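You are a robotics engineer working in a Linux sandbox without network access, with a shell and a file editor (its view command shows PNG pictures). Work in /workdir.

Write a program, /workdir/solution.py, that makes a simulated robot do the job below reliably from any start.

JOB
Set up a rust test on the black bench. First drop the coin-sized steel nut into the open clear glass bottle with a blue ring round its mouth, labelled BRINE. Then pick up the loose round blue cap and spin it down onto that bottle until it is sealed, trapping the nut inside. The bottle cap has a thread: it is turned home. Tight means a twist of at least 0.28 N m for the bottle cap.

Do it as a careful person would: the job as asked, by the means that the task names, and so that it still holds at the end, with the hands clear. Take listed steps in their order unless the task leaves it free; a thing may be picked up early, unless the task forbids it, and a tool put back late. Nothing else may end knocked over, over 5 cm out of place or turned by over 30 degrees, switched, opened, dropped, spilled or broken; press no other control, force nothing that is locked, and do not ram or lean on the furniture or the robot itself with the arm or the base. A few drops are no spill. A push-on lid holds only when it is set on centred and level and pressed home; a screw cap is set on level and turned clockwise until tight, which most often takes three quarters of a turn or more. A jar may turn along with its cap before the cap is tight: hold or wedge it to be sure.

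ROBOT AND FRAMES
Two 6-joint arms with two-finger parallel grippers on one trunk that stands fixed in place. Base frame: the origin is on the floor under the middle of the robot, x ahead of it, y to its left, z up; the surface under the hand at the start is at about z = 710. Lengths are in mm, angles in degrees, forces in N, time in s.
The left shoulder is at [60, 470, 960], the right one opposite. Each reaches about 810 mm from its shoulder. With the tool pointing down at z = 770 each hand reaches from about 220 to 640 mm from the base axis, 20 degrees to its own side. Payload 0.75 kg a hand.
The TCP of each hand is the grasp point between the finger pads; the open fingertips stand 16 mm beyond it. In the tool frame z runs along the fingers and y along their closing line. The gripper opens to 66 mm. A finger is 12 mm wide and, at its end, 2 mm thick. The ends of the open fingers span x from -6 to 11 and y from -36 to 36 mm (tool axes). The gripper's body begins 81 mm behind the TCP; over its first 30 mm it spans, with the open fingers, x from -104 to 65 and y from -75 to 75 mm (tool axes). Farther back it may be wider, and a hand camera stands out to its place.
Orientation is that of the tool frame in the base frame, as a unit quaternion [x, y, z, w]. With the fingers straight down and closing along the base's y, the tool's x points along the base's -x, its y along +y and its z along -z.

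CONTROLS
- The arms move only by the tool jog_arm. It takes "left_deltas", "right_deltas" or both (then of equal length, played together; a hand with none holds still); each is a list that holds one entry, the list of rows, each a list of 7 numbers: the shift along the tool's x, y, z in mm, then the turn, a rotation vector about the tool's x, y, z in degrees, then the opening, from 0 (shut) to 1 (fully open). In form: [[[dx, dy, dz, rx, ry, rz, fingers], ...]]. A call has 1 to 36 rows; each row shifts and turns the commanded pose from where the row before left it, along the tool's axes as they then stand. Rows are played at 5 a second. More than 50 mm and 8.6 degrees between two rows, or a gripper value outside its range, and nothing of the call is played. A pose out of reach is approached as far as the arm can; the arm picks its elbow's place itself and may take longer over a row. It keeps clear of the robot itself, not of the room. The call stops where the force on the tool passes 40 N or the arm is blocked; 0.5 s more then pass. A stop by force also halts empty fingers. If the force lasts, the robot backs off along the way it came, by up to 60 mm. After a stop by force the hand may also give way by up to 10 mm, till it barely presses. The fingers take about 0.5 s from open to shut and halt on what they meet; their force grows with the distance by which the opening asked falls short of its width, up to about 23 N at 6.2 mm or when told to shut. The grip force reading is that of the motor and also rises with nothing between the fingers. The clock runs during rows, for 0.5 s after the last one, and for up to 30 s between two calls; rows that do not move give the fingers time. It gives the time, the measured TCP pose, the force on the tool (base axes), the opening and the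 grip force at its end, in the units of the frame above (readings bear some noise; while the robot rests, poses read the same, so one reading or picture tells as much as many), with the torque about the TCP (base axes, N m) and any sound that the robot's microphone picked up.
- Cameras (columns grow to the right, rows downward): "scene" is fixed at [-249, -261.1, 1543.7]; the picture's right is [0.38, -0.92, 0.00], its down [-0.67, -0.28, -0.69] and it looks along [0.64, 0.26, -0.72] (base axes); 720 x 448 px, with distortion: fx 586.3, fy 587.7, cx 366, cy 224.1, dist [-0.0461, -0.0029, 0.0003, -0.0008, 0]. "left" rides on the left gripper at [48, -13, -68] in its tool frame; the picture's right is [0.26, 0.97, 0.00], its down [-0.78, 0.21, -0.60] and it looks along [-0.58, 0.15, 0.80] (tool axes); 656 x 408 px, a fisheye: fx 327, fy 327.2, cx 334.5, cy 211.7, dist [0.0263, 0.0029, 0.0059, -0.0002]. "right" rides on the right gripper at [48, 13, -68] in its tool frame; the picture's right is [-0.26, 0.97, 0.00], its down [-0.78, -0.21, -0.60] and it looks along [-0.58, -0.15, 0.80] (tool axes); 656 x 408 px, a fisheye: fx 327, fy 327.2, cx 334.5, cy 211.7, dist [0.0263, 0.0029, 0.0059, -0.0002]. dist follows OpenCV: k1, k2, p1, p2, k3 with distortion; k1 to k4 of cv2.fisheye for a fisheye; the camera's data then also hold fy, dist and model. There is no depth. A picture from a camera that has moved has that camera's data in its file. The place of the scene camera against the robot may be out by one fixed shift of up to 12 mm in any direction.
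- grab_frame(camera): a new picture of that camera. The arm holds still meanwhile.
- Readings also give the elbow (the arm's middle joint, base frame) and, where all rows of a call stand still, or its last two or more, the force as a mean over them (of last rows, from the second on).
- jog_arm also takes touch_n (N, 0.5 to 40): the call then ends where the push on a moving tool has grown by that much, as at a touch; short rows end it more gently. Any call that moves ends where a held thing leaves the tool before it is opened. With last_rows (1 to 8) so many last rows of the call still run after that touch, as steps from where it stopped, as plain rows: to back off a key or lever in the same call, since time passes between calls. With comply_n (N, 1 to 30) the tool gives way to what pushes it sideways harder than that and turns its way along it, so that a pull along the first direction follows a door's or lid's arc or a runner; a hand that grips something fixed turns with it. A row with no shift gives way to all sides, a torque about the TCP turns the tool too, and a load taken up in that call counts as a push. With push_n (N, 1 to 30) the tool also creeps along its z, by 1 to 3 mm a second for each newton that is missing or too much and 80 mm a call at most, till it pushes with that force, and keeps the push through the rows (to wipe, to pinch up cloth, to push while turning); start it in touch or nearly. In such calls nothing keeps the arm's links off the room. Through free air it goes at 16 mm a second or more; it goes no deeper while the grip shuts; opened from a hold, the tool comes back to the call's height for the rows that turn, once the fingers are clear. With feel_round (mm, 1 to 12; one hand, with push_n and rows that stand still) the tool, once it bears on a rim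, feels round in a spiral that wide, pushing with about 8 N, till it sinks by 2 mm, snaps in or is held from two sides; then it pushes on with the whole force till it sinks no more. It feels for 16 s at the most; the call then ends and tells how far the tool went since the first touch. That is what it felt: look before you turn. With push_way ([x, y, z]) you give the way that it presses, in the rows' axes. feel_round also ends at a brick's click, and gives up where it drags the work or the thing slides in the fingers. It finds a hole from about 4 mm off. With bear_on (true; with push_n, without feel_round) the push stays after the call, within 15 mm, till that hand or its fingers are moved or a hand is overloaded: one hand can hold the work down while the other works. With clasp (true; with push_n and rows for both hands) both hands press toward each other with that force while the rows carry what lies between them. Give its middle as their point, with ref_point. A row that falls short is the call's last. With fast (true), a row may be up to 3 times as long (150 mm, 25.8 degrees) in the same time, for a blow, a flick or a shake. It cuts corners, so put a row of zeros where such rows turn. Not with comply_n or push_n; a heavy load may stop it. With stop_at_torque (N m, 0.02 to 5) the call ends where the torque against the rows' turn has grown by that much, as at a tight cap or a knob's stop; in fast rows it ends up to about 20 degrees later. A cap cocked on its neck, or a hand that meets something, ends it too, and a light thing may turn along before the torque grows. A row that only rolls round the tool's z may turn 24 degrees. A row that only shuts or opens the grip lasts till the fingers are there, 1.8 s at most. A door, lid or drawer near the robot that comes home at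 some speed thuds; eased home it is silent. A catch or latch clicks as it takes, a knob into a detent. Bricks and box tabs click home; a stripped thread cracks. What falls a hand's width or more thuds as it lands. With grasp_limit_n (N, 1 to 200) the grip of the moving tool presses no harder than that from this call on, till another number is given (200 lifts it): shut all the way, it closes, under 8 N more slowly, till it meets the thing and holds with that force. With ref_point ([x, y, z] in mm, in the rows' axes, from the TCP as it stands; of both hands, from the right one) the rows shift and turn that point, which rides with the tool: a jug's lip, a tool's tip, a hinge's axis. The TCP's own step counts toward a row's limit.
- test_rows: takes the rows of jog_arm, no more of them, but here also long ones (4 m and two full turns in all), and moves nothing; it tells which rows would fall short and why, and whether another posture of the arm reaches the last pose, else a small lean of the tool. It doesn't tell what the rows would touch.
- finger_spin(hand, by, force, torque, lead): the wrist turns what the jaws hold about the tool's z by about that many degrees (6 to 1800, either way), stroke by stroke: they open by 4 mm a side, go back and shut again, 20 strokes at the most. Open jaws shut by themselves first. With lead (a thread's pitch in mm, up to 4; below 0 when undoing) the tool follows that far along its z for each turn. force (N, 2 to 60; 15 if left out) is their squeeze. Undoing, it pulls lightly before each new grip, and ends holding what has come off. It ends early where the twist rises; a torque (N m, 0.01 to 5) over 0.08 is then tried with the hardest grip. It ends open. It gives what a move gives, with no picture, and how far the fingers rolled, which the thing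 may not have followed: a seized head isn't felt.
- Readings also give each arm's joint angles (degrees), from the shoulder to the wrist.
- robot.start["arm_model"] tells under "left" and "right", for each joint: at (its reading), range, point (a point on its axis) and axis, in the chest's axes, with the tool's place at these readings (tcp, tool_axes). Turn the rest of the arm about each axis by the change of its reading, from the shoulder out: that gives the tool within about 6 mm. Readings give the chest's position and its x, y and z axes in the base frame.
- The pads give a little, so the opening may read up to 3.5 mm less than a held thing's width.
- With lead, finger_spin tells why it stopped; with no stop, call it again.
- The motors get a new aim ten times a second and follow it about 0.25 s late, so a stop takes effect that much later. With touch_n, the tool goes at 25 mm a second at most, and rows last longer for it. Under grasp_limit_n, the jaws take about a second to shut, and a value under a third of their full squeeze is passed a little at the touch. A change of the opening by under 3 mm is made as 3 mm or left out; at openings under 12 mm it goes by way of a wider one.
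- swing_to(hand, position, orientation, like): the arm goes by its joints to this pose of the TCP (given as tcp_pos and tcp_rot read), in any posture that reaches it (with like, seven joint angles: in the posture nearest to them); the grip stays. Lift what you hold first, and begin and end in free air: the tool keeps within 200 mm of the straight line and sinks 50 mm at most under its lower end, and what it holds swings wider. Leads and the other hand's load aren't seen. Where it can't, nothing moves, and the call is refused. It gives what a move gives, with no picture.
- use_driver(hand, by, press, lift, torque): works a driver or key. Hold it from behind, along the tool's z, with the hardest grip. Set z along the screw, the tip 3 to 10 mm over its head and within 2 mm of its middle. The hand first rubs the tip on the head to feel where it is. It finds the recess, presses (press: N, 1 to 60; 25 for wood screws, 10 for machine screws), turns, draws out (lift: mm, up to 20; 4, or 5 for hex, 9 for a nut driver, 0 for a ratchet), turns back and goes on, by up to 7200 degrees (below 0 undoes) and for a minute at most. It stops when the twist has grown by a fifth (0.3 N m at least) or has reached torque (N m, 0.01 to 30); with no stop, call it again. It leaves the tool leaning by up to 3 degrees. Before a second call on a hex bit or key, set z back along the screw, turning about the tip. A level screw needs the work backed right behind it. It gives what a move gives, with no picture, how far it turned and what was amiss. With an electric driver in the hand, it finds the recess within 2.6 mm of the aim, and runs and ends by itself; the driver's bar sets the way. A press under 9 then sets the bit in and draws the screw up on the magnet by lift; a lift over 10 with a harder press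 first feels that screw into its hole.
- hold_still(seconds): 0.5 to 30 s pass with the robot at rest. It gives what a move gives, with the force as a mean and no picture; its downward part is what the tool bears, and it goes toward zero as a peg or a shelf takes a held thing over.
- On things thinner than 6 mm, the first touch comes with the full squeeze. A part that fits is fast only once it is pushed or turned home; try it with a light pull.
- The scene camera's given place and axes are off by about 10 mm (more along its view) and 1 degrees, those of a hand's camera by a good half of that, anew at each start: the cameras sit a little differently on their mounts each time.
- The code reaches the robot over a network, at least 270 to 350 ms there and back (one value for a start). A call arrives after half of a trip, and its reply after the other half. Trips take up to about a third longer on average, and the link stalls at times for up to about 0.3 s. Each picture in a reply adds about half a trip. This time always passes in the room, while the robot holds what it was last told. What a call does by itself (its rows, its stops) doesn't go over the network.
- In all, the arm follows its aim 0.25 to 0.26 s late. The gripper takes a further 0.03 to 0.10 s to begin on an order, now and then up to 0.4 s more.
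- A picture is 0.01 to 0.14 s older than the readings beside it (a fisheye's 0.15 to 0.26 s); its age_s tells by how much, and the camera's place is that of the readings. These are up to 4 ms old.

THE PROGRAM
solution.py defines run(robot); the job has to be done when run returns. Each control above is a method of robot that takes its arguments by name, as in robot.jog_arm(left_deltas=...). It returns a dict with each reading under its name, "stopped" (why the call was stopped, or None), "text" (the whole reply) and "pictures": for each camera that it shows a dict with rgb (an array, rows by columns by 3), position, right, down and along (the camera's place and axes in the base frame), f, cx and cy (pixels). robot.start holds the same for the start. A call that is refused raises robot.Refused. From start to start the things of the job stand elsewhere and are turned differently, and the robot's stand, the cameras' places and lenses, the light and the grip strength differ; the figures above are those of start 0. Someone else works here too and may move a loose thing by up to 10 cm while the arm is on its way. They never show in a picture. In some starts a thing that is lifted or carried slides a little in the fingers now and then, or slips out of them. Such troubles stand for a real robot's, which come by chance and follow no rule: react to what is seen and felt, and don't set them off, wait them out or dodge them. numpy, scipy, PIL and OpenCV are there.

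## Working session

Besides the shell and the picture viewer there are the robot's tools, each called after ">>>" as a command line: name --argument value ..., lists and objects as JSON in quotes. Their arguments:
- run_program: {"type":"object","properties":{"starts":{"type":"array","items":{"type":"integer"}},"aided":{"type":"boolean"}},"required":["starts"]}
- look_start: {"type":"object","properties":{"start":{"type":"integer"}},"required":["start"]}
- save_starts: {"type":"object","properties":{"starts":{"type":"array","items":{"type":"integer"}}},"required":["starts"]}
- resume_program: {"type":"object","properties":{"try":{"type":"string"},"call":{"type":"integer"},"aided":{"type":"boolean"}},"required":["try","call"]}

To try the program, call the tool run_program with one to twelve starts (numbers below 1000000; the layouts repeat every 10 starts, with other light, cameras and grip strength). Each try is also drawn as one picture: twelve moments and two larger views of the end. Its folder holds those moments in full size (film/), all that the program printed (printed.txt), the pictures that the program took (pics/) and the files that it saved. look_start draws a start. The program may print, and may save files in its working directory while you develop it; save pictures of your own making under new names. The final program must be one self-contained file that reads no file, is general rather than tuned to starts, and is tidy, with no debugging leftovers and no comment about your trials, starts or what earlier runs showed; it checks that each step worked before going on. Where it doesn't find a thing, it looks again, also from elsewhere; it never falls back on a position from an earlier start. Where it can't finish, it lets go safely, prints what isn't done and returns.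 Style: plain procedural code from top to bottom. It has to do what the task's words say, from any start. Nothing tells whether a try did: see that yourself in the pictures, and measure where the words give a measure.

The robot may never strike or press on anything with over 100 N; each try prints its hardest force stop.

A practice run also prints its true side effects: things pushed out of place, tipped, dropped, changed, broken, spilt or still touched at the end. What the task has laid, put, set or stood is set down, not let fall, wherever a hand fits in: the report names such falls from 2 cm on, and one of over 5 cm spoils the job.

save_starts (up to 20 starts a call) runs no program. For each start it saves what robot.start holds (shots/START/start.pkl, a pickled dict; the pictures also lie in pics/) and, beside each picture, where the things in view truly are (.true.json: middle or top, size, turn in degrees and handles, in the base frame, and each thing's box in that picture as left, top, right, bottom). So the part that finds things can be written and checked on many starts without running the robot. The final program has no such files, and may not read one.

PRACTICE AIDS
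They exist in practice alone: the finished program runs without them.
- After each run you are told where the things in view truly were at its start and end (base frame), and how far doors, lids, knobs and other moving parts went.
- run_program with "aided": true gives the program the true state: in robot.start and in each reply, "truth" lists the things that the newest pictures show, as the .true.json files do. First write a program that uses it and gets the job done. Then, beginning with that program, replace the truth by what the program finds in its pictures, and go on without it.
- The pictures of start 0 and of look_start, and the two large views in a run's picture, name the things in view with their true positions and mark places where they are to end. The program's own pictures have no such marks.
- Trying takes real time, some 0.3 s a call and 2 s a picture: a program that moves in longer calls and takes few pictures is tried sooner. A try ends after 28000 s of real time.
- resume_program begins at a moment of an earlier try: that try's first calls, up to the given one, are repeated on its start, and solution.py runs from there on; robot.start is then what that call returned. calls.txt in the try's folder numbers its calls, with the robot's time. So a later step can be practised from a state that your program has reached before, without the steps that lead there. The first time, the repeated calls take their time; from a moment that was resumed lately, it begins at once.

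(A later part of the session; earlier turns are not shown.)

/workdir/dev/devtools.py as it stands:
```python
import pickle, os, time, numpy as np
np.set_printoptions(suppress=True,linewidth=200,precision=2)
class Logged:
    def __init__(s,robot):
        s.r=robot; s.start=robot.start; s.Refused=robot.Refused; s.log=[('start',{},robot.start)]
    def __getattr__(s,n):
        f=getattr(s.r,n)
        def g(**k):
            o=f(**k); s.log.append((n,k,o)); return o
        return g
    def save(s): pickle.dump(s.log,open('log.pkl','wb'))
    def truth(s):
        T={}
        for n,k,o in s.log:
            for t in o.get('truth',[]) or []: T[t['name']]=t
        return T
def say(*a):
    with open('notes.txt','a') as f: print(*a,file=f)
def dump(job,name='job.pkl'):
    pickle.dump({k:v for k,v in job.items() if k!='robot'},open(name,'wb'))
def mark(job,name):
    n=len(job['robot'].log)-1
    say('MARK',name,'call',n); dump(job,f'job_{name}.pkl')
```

```bash
cd /workdir && wc -l dev/p1_base.py dev/p2_see.py dev/p3_act.py dev/head.py && cat dev/head.py && cat solution.py && cat dev/p1_base.py
```

```text
  506 dev/p1_base.py
  255 dev/p2_see.py
  667 dev/p3_act.py
   30 dev/head.py
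 1458 total
import sys; sys.path.insert(0,'/workdir/dev')
from devtools import *
for _f in ('p1_base','p2_see','p3_act'): exec(compile(open(f'/workdir/dev/{_f}.py').read(),_f,'exec'))
def resume(robot,path):
    job=pickle.load(open('/workdir/runs/'+path,'rb')); job['robot']=robot
    for h in HANDS: job[h].setdefault('pressing',0.0)
    call(job,'hold_still',seconds=0.5)
    return job
def begin(robot):
    job={"robot":robot,"reading":robot.start,"views":[],"links":[]}
    for h in HANDS: job[h]=describe_arm(robot.start,h)
    measure_arms(job); find_things(job)
    for h in HANDS: say(h,job[h]['errors'])
    for n in ('nut','cap','bottle'): say(n,job[n])
    mark(job,'cal')
    return job
def truths(job,tag):
    T=job['robot'].truth()
    f=lambda t: t and (t['centre'],t['yaw'],t['tilt'],t['foot_top_z'])
    say('TRUTH',tag,'t=%.0f'%job['reading']['time_s'],*[(n,f(T.get(n))) for n in ('nut','bottle cap','lab bottle')])
def rest(job,stage=0):
    import traceback
    try:
        if stage<1: drop_nut(job); truths(job,'nut'); mark(job,'nut')
        turned=40
        if stage<2: turned=set_cap_on(job); truths(job,'on'); mark(job,'on')
        say('TWIST',screw_cap_down(job,turned)); truths(job,'tight')
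    except (Unfinished,job['robot'].Refused) as e:
        say('FAIL',repr(e),traceback.format_exc()); print('FAIL',repr(e))
    let_go(job); job['robot'].grab_frame(camera='scene'); truths(job,'end'); dump(job,'job_end.pkl')
exec(open('/workdir/dev/head.py').read())
def run(robot):
    robot=Logged(robot)
    try:
        job=begin(robot)
        spot=np.r_[job['cap'][:2]+[10,-20],897]
        for i in range(5):
            arm = fetch(job, "cap")
            rise(job,arm)
            move(job,arm,frame(spot,true_tool(arm)[:3,:3]))
            rows=[[1,2,0,0,2,0,0],[1,2,0,0,3,0,0],[1,2,0,0,3,0,0.6],[1,2,0,0,3,0,0.66],[1,2,0,0,3,0,0.7],[0,0,0,0,0,0,1]]
            call(job,'jog_arm',**{arm['hand']+'_deltas':[rows]})
            release(job,arm)
            find_again(job,arm,'cap'); truths(job,'dropped'); say(job['cap'])
            if robot.truth()['bottle cap']['tilt']>20: break
        mark(job,'dropped')
        rest(job,1)
    except Unfinished as e: say('FAIL',e); truths(job,'fail')
    finally: dump(job,'job_end.pkl'); robot.save()
"""Drop the steel nut into the BRINE bottle, then screw the blue cap down on it.

The arms' readings are some degrees off, so the program first measures each arm against the
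bench with its hand camera. All places below are true places, in mm, in the frame so found.
"""
import cv2
import numpy as np
from scipy.optimize import least_squares
from scipy.spatial import cKDTree
from scipy.spatial.transform import Rotation

HANDS = ("left", "right")
BENCH = 710.0
UP = np.array([0.0, 0.0, 1.0])
TIP = 16.0                       # the fingertips stand this far beyond the TCP
FULL_WIDTH = 66.0
WRIST = 200.0                    # from the wrist's middle to the TCP
EASY_STRETCH, LONGEST_STRETCH = 560.0, 592.0     # from the shoulder to the wrist
CLEAR_Z = 897.0                  # a TCP at this height passes over the glassware
NUT_WIDTH, NUT_HEIGHT = 16.0, 8.0
CAP_RADIUS, CAP_HEIGHT = 21.0, 16.0
RING_RADIUS, RING_Z = 21.0, BENCH + 124
BOTTLE_RADIUS, MOUTH_Z = 35.0, BENCH + 140
SEATED_Z = MOUTH_Z + 6.5         # the top of a cap that sits on the start of the thread
HOLD_Z = BENCH + 108             # here the bottle's shoulder fits between the fingers
STAND_X, STAND_Z = 180.0, 840.0  # the front edge of the plate that carries the arms
TIGHT, AIMED_TWIST = 0.42, 0.56  # N m as read: the 0.28 asked for, the wrist's own friction and a margin

JOINTS = [0, 1, 3, 4, 5, 6]      # the joints that move, among the seven readings
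PLAY = np.array([0.05, 0.5, 0.22, 0, 0, 0])          # half of each joint's friction band, degrees
STIFFNESS = np.array([3.5, 3.5, 3, 1, 1, 1])         # N m for each degree that a joint is off its aim
RELUCTANCE = np.array([6, 3.5, 5, 0.3, 0.3, 0.1])    # the last millimetre is left to the wrist

# An arm's errors: joint offsets (6), base shift (3), base tilt (2), camera shift (3) and turn (3).
ERROR_SPREAD = np.array([1.5, 1.5, 1.5, 4, 4, 4, 8, 8, 6, 0.4, 0.4, 6, 6, 8, 0.7, 0.7, 0.7])
VIEW_SPREAD = np.array([0.4, 0.4, 0.4, 0.08, 0.08, 0.08])

MAP_STEP = 1.25
MAP_X, MAP_Y = np.meshgrid(np.arange(130, 630, MAP_STEP), np.arange(-430, 430, MAP_STEP), indexing="ij")
MAP = np.dstack([MAP_X, MAP_Y, np.full_like(MAP_X, BENCH)]).astype(np.float32)


class Unfinished(Exception):
    """A step could not be done; the text says which."""


class Blocked(Unfinished):
    """An arm met something on its way and has backed off."""


# ---------------------------------------------------------------- geometry

def turn(degrees):
    return cv2.Rodrigues(np.radians(np.asarray(degrees, float)))[0]


def turn_of(rotation):
    return np.degrees(Rotation.from_matrix(rotation).as_rotvec())


def frame(place=(0, 0, 0), rotation=np.eye(3)):
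    pose = np.eye(4)
    pose[:3, :3], pose[:3, 3] = rotation, place
    return pose


def shifted(pose, shift):
    return frame(pose[:3, 3] + shift, pose[:3, :3])


def carry(pose, points):
    return np.asarray(points) @ pose[:3, :3].T + pose[:3, 3]


def unit(vectors):
    return vectors / np.linalg.norm(vectors, axis=-1, keepdims=True)


def cross_matrices(vectors):
    return np.cross(np.eye(3), vectors[:, None, :])


def pointing_down(yaw, pitch=0.0, roll=0.0):
    """Fingers down, the camera looking toward the heading yaw; pitch swings the tips back from it."""
    return turn([0, 0, yaw]) @ np.diag([-1.0, 1.0, -1.0]) @ turn([0, pitch, 0]) @ turn([roll, 0, 0])


# ---------------------------------------------------------------- the arms

def read_pose(reading, hand):
    return frame(reading[hand + "_tcp_pos"], Rotation.from_quat(reading[hand + "_tcp_rot"]).as_matrix())


def camera_pose(picture):
    axes = np.array([picture["right"], picture["down"], picture["along"]]).T
    return frame(picture["position"], Rotation.from_matrix(axes).as_matrix())


def describe_arm(start, hand):
    model = start["arm_model"][hand]
    chest = np.array(start["chest position"], float)
    points = np.array(model["point"])[JOINTS] + chest
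    return {
        "hand": hand,
        "side": 1 if hand == "left" else -1,
        "at": np.array(model["at"])[JOINTS],
        "range": np.array(model["range"])[JOINTS],
        "points": points,
        "axes": unit(np.array(model["axis"])[JOINTS]),
        "tool": frame(model["tcp"] + chest, Rotation.from_matrix(np.array(model["tool_axes"]).T).as_matrix()),
        "mount": np.linalg.inv(read_pose(start, hand)) @ camera_pose(start["pictures"][hand]),
        "errors": np.zeros(len(ERROR_SPREAD)),
        "slack": np.zeros(6),
        "grip": 1.0,
        "load": None,
        "pressing": 0.0,
        "q": np.array(model["at"])[JOINTS],
    }


def chain(arm, q):
    """The tool's pose, and each joint's axis and a point on it, at the joint angles q."""
    pose, axes, points = np.eye(4), [], []
    for axis, point, angle in zip(arm["axes"], arm["points"], q - arm["at"]):
        axes.append(pose[:3, :3] @ axis)
        points.append(carry(pose, point))
        rotation = turn(axis * angle)
        pose = pose @ frame(point - rotation @ point, rotation)
    return pose @ arm["tool"], np.array(axes), np.array(points)


def solve_joints(arm, pose, q):
    """The joint angles near q that put the tool at pose, or as near to it as they get."""
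    q = q.copy()
    for _ in range(80):
        now, axes, points = chain(arm, q)
        miss = np.r_[pose[:3, 3] - now[:3, 3], WRIST * np.radians(turn_of(pose[:3, :3] @ now[:3, :3].T))]
        if np.linalg.norm(miss) < 0.005:
            break
        slope = np.c_[np.cross(axes, now[:3, 3] - points), WRIST * axes].T
        step = np.degrees(np.linalg.solve(slope.T @ slope + 9 * np.eye(6), slope.T @ miss))
        q += step * min(1.0, 12 / np.abs(step).max())
    return q


def base_error(arm):
    rotation, shoulder = turn([*arm["errors"][9:11], 0]), arm["points"][1]
    return frame(shoulder - rotation @ shoulder + arm["errors"][6:9], rotation)


def true_tool(arm, q=None):
    return base_error(arm) @ chain(arm, (arm["q"] if q is None else q) + arm["errors"][:6])[0]


def true_mount(arm):
    return frame(arm["mount"][:3, 3] + arm["errors"][11:14], turn(arm["errors"][14:17]) @ arm["mount"][:3, :3])


def joints_for(arm, pose, near=None):
    """The joint readings at which the tool truly stands at pose."""
    offsets = arm["errors"][:6]
    q = solve_joints(arm, np.linalg.inv(base_error(arm)) @ pose, (arm["q"] if near is None else near) + offsets)
    return (q - offsets + 180) % 360 - 180


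def stretch(arm, pose):
    """How far the wrist is from the shoulder with the tool at pose."""
    return np.linalg.norm(carry(pose, [0, 0, -WRIST]) - carry(base_error(arm), arm["points"][1]))


def call(job, control, **arguments):
    """Use a control of the robot and take up its readings."""
    reading = job["reading"] = getattr(job["robot"], control)(**arguments)
    for hand in HANDS:
        arm = job[hand]
        arm["q"] = solve_joints(arm, read_pose(reading, hand), np.array(reading[hand + "_joint angles"])[JOINTS])
    return reading


def settle(job, arm):
    """Wait till the arm stands still."""
    for _ in range(10):
        before = true_tool(arm)
        call(job, "hold_still", seconds=0.6)
        if np.abs(carry(true_tool(arm), [0, 0, -100]) - carry(before, [0, 0, -100])).max() < 0.35:
            break


def rows_between(start, end, count, grip):
    """Rows that lead straight from one pose to another, easing in and out."""
    shift, spin = end[:3, 3] - start[:3, 3], turn_of(start[:3, :3].T @ end[:3, :3])
    rows, rotation = [], start[:3, :3]
    for share in np.diff((1 - np.cos(np.linspace(0, np.pi, count + 1))) / 2):
        rows.append([*(rotation.T @ shift * share).tolist(), *(spin * share).tolist(), grip])
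        rotation = rotation @ turn(spin * share)
    return rows


def drive(job, arm, goal, count, **options):
    """One call toward the joint readings goal. The friction bands are taken up first, so all joints start together."""
    q = arm["q"]
    slack = np.where(np.abs(goal - q) > 0.06, np.sign(goal - q) * PLAY, arm["slack"])
    aim, taut = chain(arm, q + arm["slack"])[0], chain(arm, q + slack)[0]
    rows = rows_between(aim, taut, 1 + int(np.abs(slack - arm["slack"]).max() / 1.5), arm["grip"])
    rows += rows_between(taut, chain(arm, goal + slack)[0], count, arm["grip"]) + [[0, 0, 0, 0, 0, 0, arm["grip"]]]
    stopped = call(job, "jog_arm", **{arm["hand"] + "_deltas": [rows]}, **options)["stopped"]
    moved, lag = arm["q"] - q, np.zeros(6) if stopped else goal + slack - arm["q"]
    arm["slack"] = np.where((np.abs(moved) > 0.5) & (not stopped), np.sign(moved) * PLAY, np.clip(lag, -PLAY, PLAY))
    arm["strain"] = lag - arm["slack"]
    return stopped


def step_to(job, arm, pose, speed, **options):
    """One call straight toward pose, at up to speed (mm/s); a long way is only begun."""
    now, roll = true_tool(arm), joints_for(arm, pose)[5] - arm["q"][5]
    if abs(roll) > 140:
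        pose = pose @ frame(rotation=turn([0, 0, arm["side"] * (roll - np.sign(roll) * 120)]))
    shift, spin = pose[:3, 3] - now[:3, 3], turn_of(now[:3, :3].T @ pose[:3, :3])
    distance = np.linalg.norm(shift)
    count = max(7.9 * distance / speed, np.linalg.norm(spin) / 4.5, min(6, 1.5 * np.sqrt(distance)), 1)
    share = min(1.0, 34 / count)
    goal = joints_for(arm, frame(now[:3, 3] + share * shift, now[:3, :3] @ turn(share * spin)))
    return drive(job, arm, goal, min(34, int(np.ceil(count))), **options)


def miss_of(arm, pose):
    """The shift (mm) and the turn (degrees) that still part the tool from pose."""
    now = true_tool(arm)
    return np.r_[pose[:3, 3] - now[:3, 3], turn_of(pose[:3, :3] @ now[:3, :3].T)]


def move(job, arm, pose, within=8.0, speed=90.0):
    """Take the tool straight to pose; a degree counts as two millimetres. An arm that is held up backs off."""
    weights, hitches, strain, free = np.array([1, 1, 1, 2, 2, 2]), 0, np.zeros(6), arm["q"]
    for _ in range(14):
        miss = np.linalg.norm(miss_of(arm, pose) * weights)
        if miss < within:
            return
        before, rising = arm["q"], miss_of(arm, pose)[2] > 0.7 * miss
        stopped = step_to(job, arm, pose, speed / (1 + hitches))
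        short = np.linalg.norm(true_tool(arm, arm["q"] + arm["strain"])[:3, 3] - true_tool(arm)[:3, 3])
        strain = np.zeros(6) if stopped else strain + arm["strain"]
        if stopped or short > min(20.0, max(6.0, 0.7 * miss)):
            hitches += 3 if short > 20 and not rising else 1
        else:
            hitches, strain, free = 0, np.zeros(6), before
        if hitches >= 3:
            arm["slack"] = arm["slack"] + strain
            way = free - arm["q"]
            drive(job, arm, arm["q"] + way * min(1.0, 4 / (np.abs(way).max() + 1e-6)), 10)
            raise Blocked("the %s arm was held up on its way" % arm["hand"])
    if np.linalg.norm(miss_of(arm, pose) * weights) > 2 * within + 4:
        raise Blocked("the %s arm did not get where it had to go" % arm["hand"])


def place(job, arm, pose, across=0.5, height=1.2, speed=40.0):
    """Take the tool to pose and trim till it is within the given bounds, if it can be."""
    move(job, arm, pose, 4.0, speed)
    weights = np.array([1, 1, 0.6, 1, 1, 0.3])
    for attempt in range(14):
        miss, ease = miss_of(arm, pose), 1 + attempt / 12
        if np.hypot(*miss[:2]) < across * ease and abs(miss[2]) < height * ease and np.hypot(*miss[3:5]) < 0.7 * ease:
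            return
        tool, axes, points = chain(arm, arm["q"] + arm["errors"][:6])
        slope = weights[:, None] * np.c_[np.radians(np.cross(axes, tool[:3, 3] - points)), axes].T
        change = np.linalg.solve(slope.T @ slope + np.diag(RELUCTANCE ** 2), slope.T @ (weights * miss))
        drive(job, arm, arm["q"] + 0.85 * change, 1)


def bear_down(job, arm, newtons):
    """Let a tool that rests on something press down on it so much harder (or less hard), without moving."""
    tool, axes, points = chain(arm, arm["q"])
    give = -newtons * np.cross(axes, tool[:3, 3] - points)[:, 2] / 1000 / STIFFNESS
    ends = (tool, chain(arm, arm["q"] + give * np.sign(newtons))[0])[::int(np.sign(newtons))]
    call(job, "jog_arm", **{arm["hand"] + "_deltas": [rows_between(*ends, 8, arm["grip"])]})
    arm["pressing"] += newtons


def swing(job, arm, goal):
    """Change the arm's posture: go by the joints to the joint readings goal."""
    pose = chain(arm, goal)[0]
    call(job, "swing_to", hand=arm["hand"], position=pose[:3, 3].tolist(), like=np.insert(goal, 2, 0).tolist(),
         orientation=Rotation.from_matrix(pose[:3, :3]).as_quat().tolist())
    arm["slack"] = np.clip(goal - arm["q"], -PLAY, PLAY)


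def set_grip(job, arm, width, **options):
    """Open or shut the fingers toward a width; gives the width they then have."""
    arm["grip"] = float(np.clip(width / FULL_WIDTH, 0, 1))
    rows = [[0, 0, 0, 0, 0, 0, arm["grip"]]] * 4
    return call(job, "jog_arm", **{arm["hand"] + "_deltas": [rows]}, **options)[arm["hand"] + "_gripper_width"]


# ---------------------------------------------------------------- the hand cameras

def to_pixels(picture, points):
    """Where points, given in the camera's axes, lie in the fisheye picture."""
    across = np.hypot(points[..., 0], points[..., 1]) + 1e-9
    angle = np.arctan2(across, points[..., 2])
    scale = angle * np.polyval([*picture["dist"][::-1], 1], angle ** 2) / across
    return np.stack([picture["cx"] + picture["f"] * scale * points[..., 0],
                     picture["cy"] + picture["fy"] * scale * points[..., 1]], -1)


def to_rays(picture, pixels):
    """The lines of sight of pixels, in the camera's axes."""
    x, y = (pixels[..., 0] - picture["cx"]) / picture["f"], (pixels[..., 1] - picture["cy"]) / picture["fy"]
    angle = bent = np.hypot(x, y) + 1e-9
    for _ in range(8):
        angle = bent / np.polyval([*picture["dist"][::-1], 1], angle ** 2)
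    return np.stack([np.sin(angle) * x / bent, np.sin(angle) * y / bent, np.cos(angle)], -1)


def view_pose(job, view):
    """Where the camera truly was for a view."""
    arm = job[view["hand"]]
    pose = true_tool(arm, view["q"]) @ true_mount(arm)
    return frame(pose[:3, 3] + view["nudge"][:3], turn(view["nudge"][3:]) @ pose[:3, :3])


def on_level(pose, rays, z):
    """Where lines of sight from a camera at pose meet the level z."""
    ways = rays @ pose[:3, :3].T
    return pose[:3, 3] + ways * ((z - pose[2, 3]) / np.minimum(ways[..., 2], -1e-3))[..., None]


def unhidden(job, view, margin):
    """A mask of the picture's pixels that the hand's own fingers do not cover."""
    mask = np.ones(view["rgb"].shape[:2], np.uint8)
    to_camera = np.linalg.inv(true_mount(job[view["hand"]]))
    sections = [(TIP, -6, 6, 2.5), (-35, -17, 17, 20), (-55, -22, 22, 36), (-85, -26, 26, 42)]
    for side in (1, -1):
        corners = [[[x, side * (view["width"] / 2 + y), z] for x in (back, front) for y in (0, thick)]
                   for z, back, front, thick in sections]
        for near, far in zip(corners, corners[1:]):
            pixels = to_pixels(view, carry(to_camera, near + far))
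            cv2.fillConvexPoly(mask, cv2.convexHull(pixels.round().astype(np.int32)), 0)
    return cv2.erode(mask, np.ones((2 * margin + 1, 2 * margin + 1), np.uint8))


def take_view(job, arm):
    settle(job, arm)
    picture = job["robot"].grab_frame(camera=arm["hand"])["pictures"][arm["hand"]]
    return dict(picture, hand=arm["hand"], q=arm["q"], nudge=np.zeros(6),
                width=job["reading"][arm["hand"] + "_gripper_width"])


# ---------------------------------------------------------------- measuring the arms against the bench

def map_bench(job, view):
    """Lay the view flat on the bench and bring out the mottling of the bare bench top."""
    pose = view["mapped_from"] = view_pose(job, view)
    height = pose[2, 3] - BENCH
    light = np.log(view["rgb"].astype(np.float32).mean(2) + 8)
    smooth, free = cv2.GaussianBlur(light, (0, 0), 1.5), unhidden(job, view, 12)
    pixels = to_pixels(view, (MAP - pose[:3, 3]) @ pose[:3, :3]).astype(np.float32)
    near = np.linalg.norm(MAP[..., :2] - pose[:2, 3], axis=-1) < 1.5 * height
    near &= cv2.remap(free, pixels, None, cv2.INTER_NEAREST) > 0
    level = np.percentile(cv2.remap(smooth, pixels, None, cv2.INTER_NEAREST)[near], 35) if near.any() else 0
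    bare = cv2.erode((np.abs(smooth - level) < 0.58).astype(np.uint8), np.ones((7, 7), np.uint8))
    mask = (near & (cv2.remap(bare, pixels, None, cv2.INTER_NEAREST) > 0)).astype(np.float32)
    blurred = cv2.GaussianBlur(light, (0, 0), float(np.clip(0.5 * MAP_STEP * view["f"] / height, 0.3, 2)))
    flat = cv2.remap(blurred, pixels, None, cv2.INTER_LINEAR) * mask
    fine, coarse = (cv2.GaussianBlur(flat, (0, 0), s) / (cv2.GaussianBlur(mask, (0, 0), s) + 1e-4) for s in (1.2, 6))
    view["map"] = np.clip(128 + 700 * (fine - coarse) * mask, 0, 255).astype(np.uint8)
    view["bare"] = mask.astype(np.uint8)


def map_rays(view, spots):
    pose = view["mapped_from"]
    places = MAP[0, 0] + np.c_[spots[:, 1], spots[:, 0], np.zeros(len(spots))] * MAP_STEP
    return unit((places - pose[:3, 3]) @ pose[:3, :3])


def match_roughly(first, second):
    """Spots of the bench that two maps share, however far the maps are out of register."""
    for view in (first, second):
        if "features" not in view:
            inner = cv2.erode(view["bare"], np.ones((7, 7), np.uint8))
            spots, codes = cv2.SIFT_create(1500, contrastThreshold=0.02).detectAndCompute(view["map"], inner)
            view["features"] = np.array([spot.pt for spot in spots], np.float32), codes
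    (spots_a, codes_a), (spots_b, codes_b) = first["features"], second["features"]
    if min(len(spots_a), len(spots_b)) < 20:
        return None
    pairs = [a for a, b in cv2.BFMatcher().knnMatch(codes_a, codes_b, k=2) if a.distance < 0.85 * b.distance]
    a, b = spots_a[[pair.queryIdx for pair in pairs]], spots_b[[pair.trainIdx for pair in pairs]]
    close = np.linalg.norm(a - b, axis=1) * MAP_STEP < 100
    if close.sum() < 12:
        return None
    fitting = cv2.findHomography(a[close], b[close], cv2.RANSAC, 2.0)[1].ravel() > 0
    return (a[close][fitting], b[close][fitting]) if fitting.sum() >= 12 else None


def match_closely(first, second):
    """Spots of the bench that two maps share, to a fraction of a millimetre."""
    shared = cv2.blur((first["bare"] & second["bare"]).astype(np.float32), (25, 25))
    a = np.argwhere(shared[::14, ::14] > 0.9)[:, ::-1].astype(np.float32) * 14
    if len(a) < 10:
        return None
    b, tracked, _ = cv2.calcOpticalFlowPyrLK(first["map"], second["map"], a, None, winSize=(25, 25), maxLevel=1)
    alike = np.array([
        found and cv2.matchTemplate(cv2.getRectSubPix(first["map"], (25, 25), here),
                                    cv2.getRectSubPix(second["map"], (25, 25), there),
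                                    cv2.TM_CCOEFF_NORMED)[0, 0] > 0.62
        for here, there, found in zip(a.tolist(), b.tolist(), tracked.ravel() > 0)], bool)
    return (a[alike], b[alike]) if alike.sum() >= 10 else None


def link_views(job, index, matcher, count):
    """Match a view with the earlier ones that overlap it most."""
    views = job["views"]
    overlaps = [np.count_nonzero(views[index]["bare"] & other["bare"]) for other in views[:index]]
    for other in np.argsort(overlaps)[::-1][:count]:
        spots = matcher(views[index], views[other])
        if spots is not None:
            job["links"].append((index, other, map_rays(views[index], spots[0]), map_rays(views[other], spots[1])))


def camera_slopes(job, view, pose):
    """How a view's camera shifts (mm) and turns (radians) with each of its arm's errors."""
    arm = job[view["hand"]]
    base = base_error(arm)
    tool, axes, points = chain(arm, view["q"] + arm["errors"][:6])
    tool_axes, place = (base @ tool)[:3, :3].T, pose[:3, 3]
    axes = np.r_[axes @ base[:3, :3].T, np.eye(3)[:2], tool_axes]
    pivots = np.r_[carry(base, points[[0, 1, 2, 3, 4, 5, 1, 1]]), [place] * 3]
    turns = np.radians(np.c_[np.cross(axes, place - pivots), axes])
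    return np.r_[turns[:6], np.eye(6)[:3], turns[6:8], np.c_[tool_axes, np.zeros((3, 3))], turns[8:]].T


def fit_arms(job, rounds, slackness=1.0):
    """Fit both arms' errors so that all views agree on one level bench top."""
    views, size, noise = job["views"], len(ERROR_SPREAD), 0.003
    own = np.diag([1, 1, 1, *np.radians([1, 1, 1])])
    for round_ in range(rounds):
        poses = [view_pose(job, view) for view in views]
        slopes = np.zeros((len(views), 6, 2 * size + 6 * len(views)))
        for i, view in enumerate(views):
            first = size * HANDS.index(view["hand"])
            slopes[i, :, first:first + size] = camera_slopes(job, view, poses[i])
            slopes[i, :, 2 * size + 6 * i:2 * size + 6 * i + 6] = own
        values = np.concatenate([job[hand]["errors"] for hand in HANDS] + [view["nudge"] for view in views])
        trust = np.concatenate([ERROR_SPREAD ** -2.0] * 2 + [
            VIEW_SPREAD ** -2.0 / (1 + np.sum((view["nudge"] / VIEW_SPREAD) ** 2) / 30) for view in views])
        normal, pull = np.diag(trust), trust * values
        cutoff = noise * max(1.0, slackness * 0.5 ** round_)
        for i, j, rays_i, rays_j in job["links"]:
            spots = on_level(poses[i], rays_i, BENCH)
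            ways, sights = spots - poses[i][:3, 3], spots - poses[j][:3, 3]
            lengths = np.linalg.norm(sights, axis=1)[:, None]
            sights, seen = sights / lengths, rays_j @ poses[j][:3, :3].T
            across = (np.eye(3) - sights[:, :, None] * sights[:, None, :]) / lengths[:, None]
            along = across @ (np.eye(3) - (ways / ways[:, 2:])[:, :, None] * UP)
            slope = np.concatenate([along, -along @ cross_matrices(ways), -across, cross_matrices(seen)], 2)
            weights = noise ** -2 / (1 + np.sum((sights - seen) ** 2, 1) / cutoff ** 2)
            weighted = (slope * weights[:, None, None]).reshape(-1, 12).T
            both = np.r_[slopes[i], slopes[j]]
            normal += both.T @ (weighted @ slope.reshape(-1, 12)) @ both
            pull += both.T @ (weighted @ (sights - seen).ravel())
        values -= np.linalg.solve(normal, pull)
        for hand, errors in zip(HANDS, values[:2 * size].reshape(2, size)):
            job[hand]["errors"] = errors
        for view, nudge in zip(views, values[2 * size:].reshape(-1, 6)):
            view["nudge"] = nudge


def parking(arm):
    return frame([300, 300 * arm["side"], 1010], pointing_down(0))


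def outlooks(arm):
    """Poses high over the bench from which the hand's camera sees all of it, in many postures."""
    side = arm["side"]
    return [frame([x, side * y, z], pointing_down(side * yaw, pitch, side * roll)) for x, y, z, yaw, pitch, roll in (
        (310, 260, 970, 0, 18, 0), (400, 250, 955, -90, 10, 0), (300, 130, 950, 0, 20, 0), (310, 110, 950, 60, 0, 0),
        (290, 50, 945, 0, 5, 0), (330, 90, 950, -45, -20, 0), (330, 130, 955, -70, 0, -20),
        (340, 130, 950, -90, 22, 0), (380, 40, 950, -90, -25, 0), (330, 110, 955, -100, 0, 20),
        (400, 100, 945, -150, 0, 0), (310, 60, 945, -90, 0, 0))]


def measure_arms(job):
    """Picture the bench from many postures of each arm and fit the arms' errors."""
    for hand in HANDS:
        move(job, job[hand], parking(job[hand]), within=25)
    for hand in HANDS:
        arm = job[hand]
        for pose in outlooks(arm):
            move(job, arm, pose, within=25)
            job["views"].append(take_view(job, arm))
        move(job, arm, parking(arm), within=25)
    for matcher, slackness in ((match_roughly, 30), (match_closely, 4), (match_closely, 1)):
        job["links"] = []
        for index, view in enumerate(job["views"]):
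            map_bench(job, view)
            link_views(job, index, matcher, 8)
        fit_arms(job, 10, slackness)


def look(job, arm):
    """Take a view, and refine the arm's measure with the bench that it shows."""
    view = take_view(job, arm)
    map_bench(job, view)
    job["views"].append(view)
    link_views(job, len(job["views"]) - 1, match_closely, 6)
    fit_arms(job, 5, 4)
    return view
```

```bash
cd /workdir && cat dev/p2_see.py
```

```text
# ---------------------------------------------------------------- finding the things

def blue_mask(view):
    """The strongly blue pixels, with the camera's colour cast taken out."""
    if "blue" not in view:
        rgb = cv2.GaussianBlur(view["rgb"].astype(np.float32), (0, 0), 0.7)
        grey = np.median(rgb[::4, ::4].reshape(-1, 3), axis=0) + 2
        red, _, blue = np.moveaxis(rgb * grey.mean() / grey, 2, 0)
        view["blue"] = ((blue - red) / (blue + red + 30) > 0.2).astype(np.uint8)
    return view["blue"]


def blue_contours(job, view, mode):
    """The contours of the larger blue patches, and a mask of where they are true edges and not cut off."""
    free = unhidden(job, view, 3)
    free[:2], free[-2:], free[:, :2], free[:, -2:] = 0, 0, 0, 0
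    contours = cv2.findContours(blue_mask(view), mode, cv2.CHAIN_APPROX_NONE)[0]
    return [contour[:, 0] for contour in contours if len(contour) >= 50], free


def blue_outlines(job, view):
    """The lines of sight along the outer edge of each blue patch, and how much of the patch is hollow."""
    contours, free = blue_contours(job, view, cv2.RETR_EXTERNAL)
    for contour in contours:
        hull = cv2.fillConvexPoly(np.zeros_like(free), cv2.convexHull(contour), 1)
        edge = contour[(free > cv2.erode(hull, np.ones((5, 5), np.uint8)))[contour[:, 1], contour[:, 0]]]
        if len(edge) >= 40:
            yield to_rays(view, edge), 1 - blue_mask(view)[hull > 0].mean()


def blue_edges(job, view):
    """The lines of sight along all edges of all blue patches."""
    contours, free = blue_contours(job, view, cv2.RETR_LIST)
    edge = np.concatenate([np.zeros((0, 2), int), *contours])
    return to_rays(view, edge[free[edge[:, 1], edge[:, 0]] > 0])


def passing(camera, rays, shape):
    """Where lines of sight pass closest to the axis of a short cylinder, in the cylinder's own axes.

    A shape is the middle of its top (x, y, z), its tilt (about x and y), its radius and its height.
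    """
    local = np.linalg.inv(frame(shape[:3], turn([*shape[3:5], 0]))) @ camera
    top, foot = (on_level(local, rays, z)[:, :2] for z in (0, -shape[6]))
    span = foot - top
    share = np.clip(-np.sum(top * span, 1) / (np.sum(span ** 2, 1) + 1e-9), 0, 1)
    return top + share[:, None] * span


def fit_round(camera, rays, guess, spread):
    """Fit a short cylinder to an outline. Gives its shape and the share of its round that the outline bears out."""
    guess, spread = np.array(guess, float), np.array(spread, float)
    pixel = np.linalg.norm(camera[:3, 3] - guess[:3]) / 327

    def gaps(shape):
        return (np.linalg.norm(passing(camera, rays, shape), axis=1) - shape[5]) / pixel - 0.5

    def misfit(shape, scale):
        gap = gaps(shape)
        return np.r_[np.sign(gap) * scale / 2 * np.sqrt(np.log1p((gap / scale) ** 2)), (shape - guess) / spread]

    shape = guess
    for scale in (8, 1.5):
        shape = least_squares(misfit, shape, args=(scale,), x_scale=np.minimum(spread, 3), max_nfev=25).x
    fitting = np.abs(gaps(shape)) < 1.3 + 0.4 / pixel
    spots = passing(camera, rays[fitting], shape)
    sectors = np.unique(np.floor(np.arctan2(spots[:, 1], spots[:, 0]) * 12 / np.pi))
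    return shape, len(sectors) / 24 * min(1.0, fitting.mean() / 0.7)


def find_round(job, view, z, radius, height, hollow):
    """The level blue discs (or rings) of this size whose top is at z: shapes and scores."""
    camera, found = view_pose(job, view), []
    for rays, emptiness in blue_outlines(job, view):
        spots = on_level(camera, rays, z - height / 2)[:, :2]
        middle, span = (spots.min(0) + spots.max(0)) / 2, np.ptp(spots, axis=0).max()
        if (emptiness > 0.35) != hollow or not 1.2 * radius < span < 4.5 * radius:
            continue
        shape, score = fit_round(camera, rays, [*middle, z, 0, 0, radius, height],
                                 [50, 50, 0.03, 0.02, 0.02, 0.2, height / 10])
        if score > 0.6 and abs(shape[5] - radius) < 1.5:
            found.append((shape, score))
    return found


def find_caps(job, view):
    return find_round(job, view, BENCH + CAP_HEIGHT, CAP_RADIUS, CAP_HEIGHT - 2, False)


def find_rings(job, view):
    return find_round(job, view, RING_Z + 0.75, RING_RADIUS, 1.5, True)


def find_seated_caps(job, view):
    return find_round(job, view, SEATED_Z, CAP_RADIUS, SEATED_Z - RING_Z - 2, False)


def from_ring(job, view, rays):
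    """How far from the ring's middle lines of sight pass its level."""
    return np.linalg.norm(on_level(view_pose(job, view), rays, RING_Z)[:, :2] - job["bottle"][:2], axis=1)


def from_held_cap(job, arm, rays):
    """How far from the axis of the held cap lines of sight pass it."""
    camera = np.linalg.inv(arm["seat"]) @ true_mount(arm)
    return np.linalg.norm(passing(camera, rays, np.r_[np.zeros(5), job["cap"][5:]]), axis=1)


def follow_cap(job, view, spread):
    """Note how the cap sits between the fingers now, as the pose of its top in the tool's axes. Tells if it is seen."""
    arm, rays = job[view["hand"]], blue_edges(job, view)
    rays = rays[from_held_cap(job, arm, rays) < CAP_RADIUS + 8]
    if view_pose(job, view)[2, 3] > MOUTH_Z:
        rays = rays[np.abs(from_ring(job, view, rays) - RING_RADIUS + 3) > 5.5]
    if len(rays) < 100:
        return False
    camera = np.linalg.inv(arm["seat"]) @ true_mount(arm)
    shape, score = fit_round(camera, rays, np.r_[np.zeros(5), job["cap"][5:]], spread)
    say('   held',shape,score,len(rays))
    if score > 0.3:
        arm["seat"], job["cap"][5:] = arm["seat"] @ frame(shape[:3], turn([*shape[3:5], 0])), shape[5:]
    return score > 0.3


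def see_ring(job, view):
    """The ring near its last place, where the fingers and what they hold may hide much of it, or None."""
    arm, whole = job[view["hand"]], nearest(find_rings(job, view), job["bottle"], 150)
    if whole is not None:
        return whole
    rays = np.concatenate([np.zeros((0, 3))] + [rays for rays, _ in blue_outlines(job, view)])
    rays = rays[from_ring(job, view, rays) < RING_RADIUS + 8]
    if arm["load"] == "cap":
        rays = rays[from_held_cap(job, arm, rays) > CAP_RADIUS + 1]
    if len(rays) < 50:
        return None
    shape, score = fit_round(view_pose(job, view), rays, job["bottle"], [10, 10, 0.03, 0.02, 0.02, 0.03, 0.03])
    return shape if score > 0.2 else None


def flatten(view, camera, image, middle, z, reach, step):
    """The picture laid flat on the level z, in a square round middle."""
    offsets = np.arange(-reach, reach + step / 2, step)
    x, y = np.meshgrid(middle[0] + offsets, middle[1] + offsets, indexing="ij")
    pixels = to_pixels(view, (np.dstack([x, y, np.full_like(x, z)]) - camera[:3, 3]) @ camera[:3, :3])
    return cv2.remap(image, pixels.astype(np.float32), None, cv2.INTER_LINEAR), offsets


def bright_patches(job, view, top, radius):
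    """The small bright patches that lie alone at the level top. Gives for each its middle, its brightness
    (0 for the bench, 1 for the patch) in a round of 18 mm, and those pixels' places as complex numbers."""
    camera, grey = view_pose(job, view), view["rgb"].min(2).astype(np.float32)
    smooth = cv2.GaussianBlur(grey, (0, 0), 0.8)
    ground = np.minimum(cv2.medianBlur(smooth.astype(np.uint8), 101), np.percentile(smooth, 60))
    _, _, boxes, middles = cv2.connectedComponentsWithStats((smooth > 1.6 * ground + 25).astype(np.uint8))
    for box, middle in zip(boxes[1:], middles[1:]):
        spot = on_level(camera, to_rays(view, middle), top)
        size = max(box[2:4]) * np.linalg.norm(spot - camera[:3, 3]) / view["f"]
        if box[4] < 25 or not radius < size < 34 or np.linalg.norm(spot[:2] - camera[:2, 3]) > 1.7 * (camera[2, 3] - top):
            continue
        flat, offsets = flatten(view, camera, grey, spot, top, 22, 0.4)
        places = offsets[:, None] + 1j * offsets
        away = np.abs(places)
        dark, bright = np.median(flat[(away > 14) & (away < 20)]), np.percentile(flat[away < radius], 75)
        lit = ((flat > (dark + bright) / 2) & (away < 15)).astype(np.uint8)
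        if bright > 1.6 * dark + 25 and lit.sum() > 100:
            body = cv2.fillConvexPoly(np.zeros_like(lit), cv2.convexHull(cv2.findNonZero(lit)), 1) > 0
            centre = places[body].mean()
            yield (spot + [centre.real, centre.imag, 0], (flat[away < 18] - dark) / (bright - dark),
                   places[away < 18] - centre, places[body] - centre)


def find_nuts(job, view):
    """The nuts on the bench: (x, y, top, heading) and scores.

    One that lies flat is a bright hexagon with a dark hole; of one on its side only the top flat is bright.
    """
    found = []
    for spot, light, places, body in bright_patches(job, view, BENCH + NUT_HEIGHT, 9):
        score = np.corrcoef(light, (np.abs(places) < 8.5) & (np.abs(places) > 4.3))[0, 1]
        if score > 0.68 and 150 < len(body) * 0.16 < 340 and light[np.abs(places) < 3].mean() < 0.6:
            found.append((np.r_[spot, np.degrees(np.angle(np.sum(body ** 6))) / 6], score))
    for spot, light, places, body in bright_patches(job, view, BENCH + NUT_WIDTH, 5):
        yaw = np.angle(-np.sum(body ** 4)) / 4
        places = places * np.exp(-1j * yaw)
        score = np.corrcoef(light, np.maximum(np.abs(places.real), np.abs(places.imag)) < 4.4)[0, 1]
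        if score > 0.84 and 60 < len(body) * 0.16 < 100:
            found.append((np.r_[spot, np.degrees(yaw)], score))
    return found


def sunken_nut(job, view):
    """Whether the view shows the nut lying on the bottle's bottom."""
    flat, offsets = flatten(view, view_pose(job, view), view["rgb"].min(2).astype(np.float32), job["bottle"],
                            BENCH + 4 + NUT_HEIGHT, 40, 0.4)
    away = np.hypot(*np.meshgrid(*[np.arange(-12, 12.1, 0.4)] * 2))
    scores = cv2.matchTemplate(flat, ((away < 8.7) & (away > 4.3)).astype(np.float32), cv2.TM_CCOEFF_NORMED)
    say('  sunken',scores.max())
    return scores.max() > 0.65


def upside_down(job, view):
    """Whether the cap on the bench shows its open side: a bright rim round a darker inside."""
    flat, offsets = flatten(view, view_pose(job, view), view["rgb"][..., 2].astype(np.float32), job["cap"],
                            job["cap"][2], CAP_RADIUS + 1, 0.25)
    rounds = cv2.warpPolar(flat, (len(offsets) // 2, 72), [len(offsets) // 2] * 2, len(offsets) // 2, cv2.INTER_LINEAR)
    away = offsets[len(offsets) // 2:-1]
    inside, rim = rounds[:, (away > 13) & (away < 17)].mean(1), rounds[:, (away > 17.5) & (away < 20.5)].max(1)
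    say('  inside',np.median(inside / (rim + 1)))
    return np.median(inside / (rim + 1)) < 0.85


def map_clutter(job):
    """Mark where other things than those of the job are. What most views agree on lies or stands there."""
    layers, coarse = [], MAP[::4, ::4]
    bottle = np.array([*job["bottle"][:2], RING_Z, 0, 0, BOTTLE_RADIUS, RING_Z - BENCH])
    for view in job["views"]:
        pose = view_pose(job, view)
        pixels = to_pixels(view, (coarse - pose[:3, 3]) @ pose[:3, :3]).astype(np.float32)
        light = cv2.GaussianBlur(np.log(view["rgb"].astype(np.float32).mean(2) + 8), (0, 0), 1.5)
        flat, bare = cv2.remap(light, pixels, None, cv2.INTER_LINEAR), view["bare"][::4, ::4] > 0
        hidden = cv2.remap(unhidden(job, view, 12), pixels, None, cv2.INTER_NEAREST) == 0
        hidden |= np.linalg.norm(coarse[..., :2] - pose[:2, 3], axis=-1) > 1.5 * (pose[2, 3] - BENCH)
        rays = ((coarse - pose[:3, 3]) @ pose[:3, :3]).reshape(-1, 3)
        behind = np.linalg.norm(passing(pose, rays, bottle), axis=1) < BOTTLE_RADIUS + 3
        hidden |= behind.reshape(hidden.shape)
        if bare.any():
            layers.append(np.ma.array(flat - np.median(flat[bare]), mask=hidden))
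    taken = (np.ma.median(np.ma.array(layers), axis=0).filled(1.0) > 0.36).astype(np.uint8)
    for name, reach in (("bottle", 60), ("nut", 20), ("cap", 35)):
        taken[np.linalg.norm(coarse[..., :2] - job[name][:2], axis=-1) < reach] = 0
    taken[coarse[..., 0] < STAND_X + 20] = 0
    _, patches, boxes, _ = cv2.connectedComponentsWithStats(cv2.morphologyEx(taken, cv2.MORPH_OPEN, np.ones((2, 2))))
    job["clutter"] = cKDTree(coarse[(patches > 0) & (boxes[patches, 4] >= 30)][:, :2])


def agreed(job, views, finder, least):
    """The place within reach that most views show for a thing, if at least so many do."""
    found = [shape for view in views for shape, _ in finder(job, view)
             if 170 < shape[0] < 620 and abs(shape[1]) < 450]
    if not found:
        return None
    found = np.array(found)
    together = np.linalg.norm(found[:, None, :2] - found[None, :, :2], axis=2) < 7
    best = together[np.argmax(together.sum(1))]
    if best.sum() < least:
        return None
    return np.r_[np.median(found[best, :2], axis=0), found[best][-1, 2:]]


def nearest(found, place, reach):
    """Of the things found in a view, the one nearest to place, if it lies within reach of it."""
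    near = [shape for shape, _ in found if np.linalg.norm(shape[:2] - place[:2]) < reach]
    return min(near, key=lambda shape: np.linalg.norm(shape[:2] - place[:2])) if near else None
```

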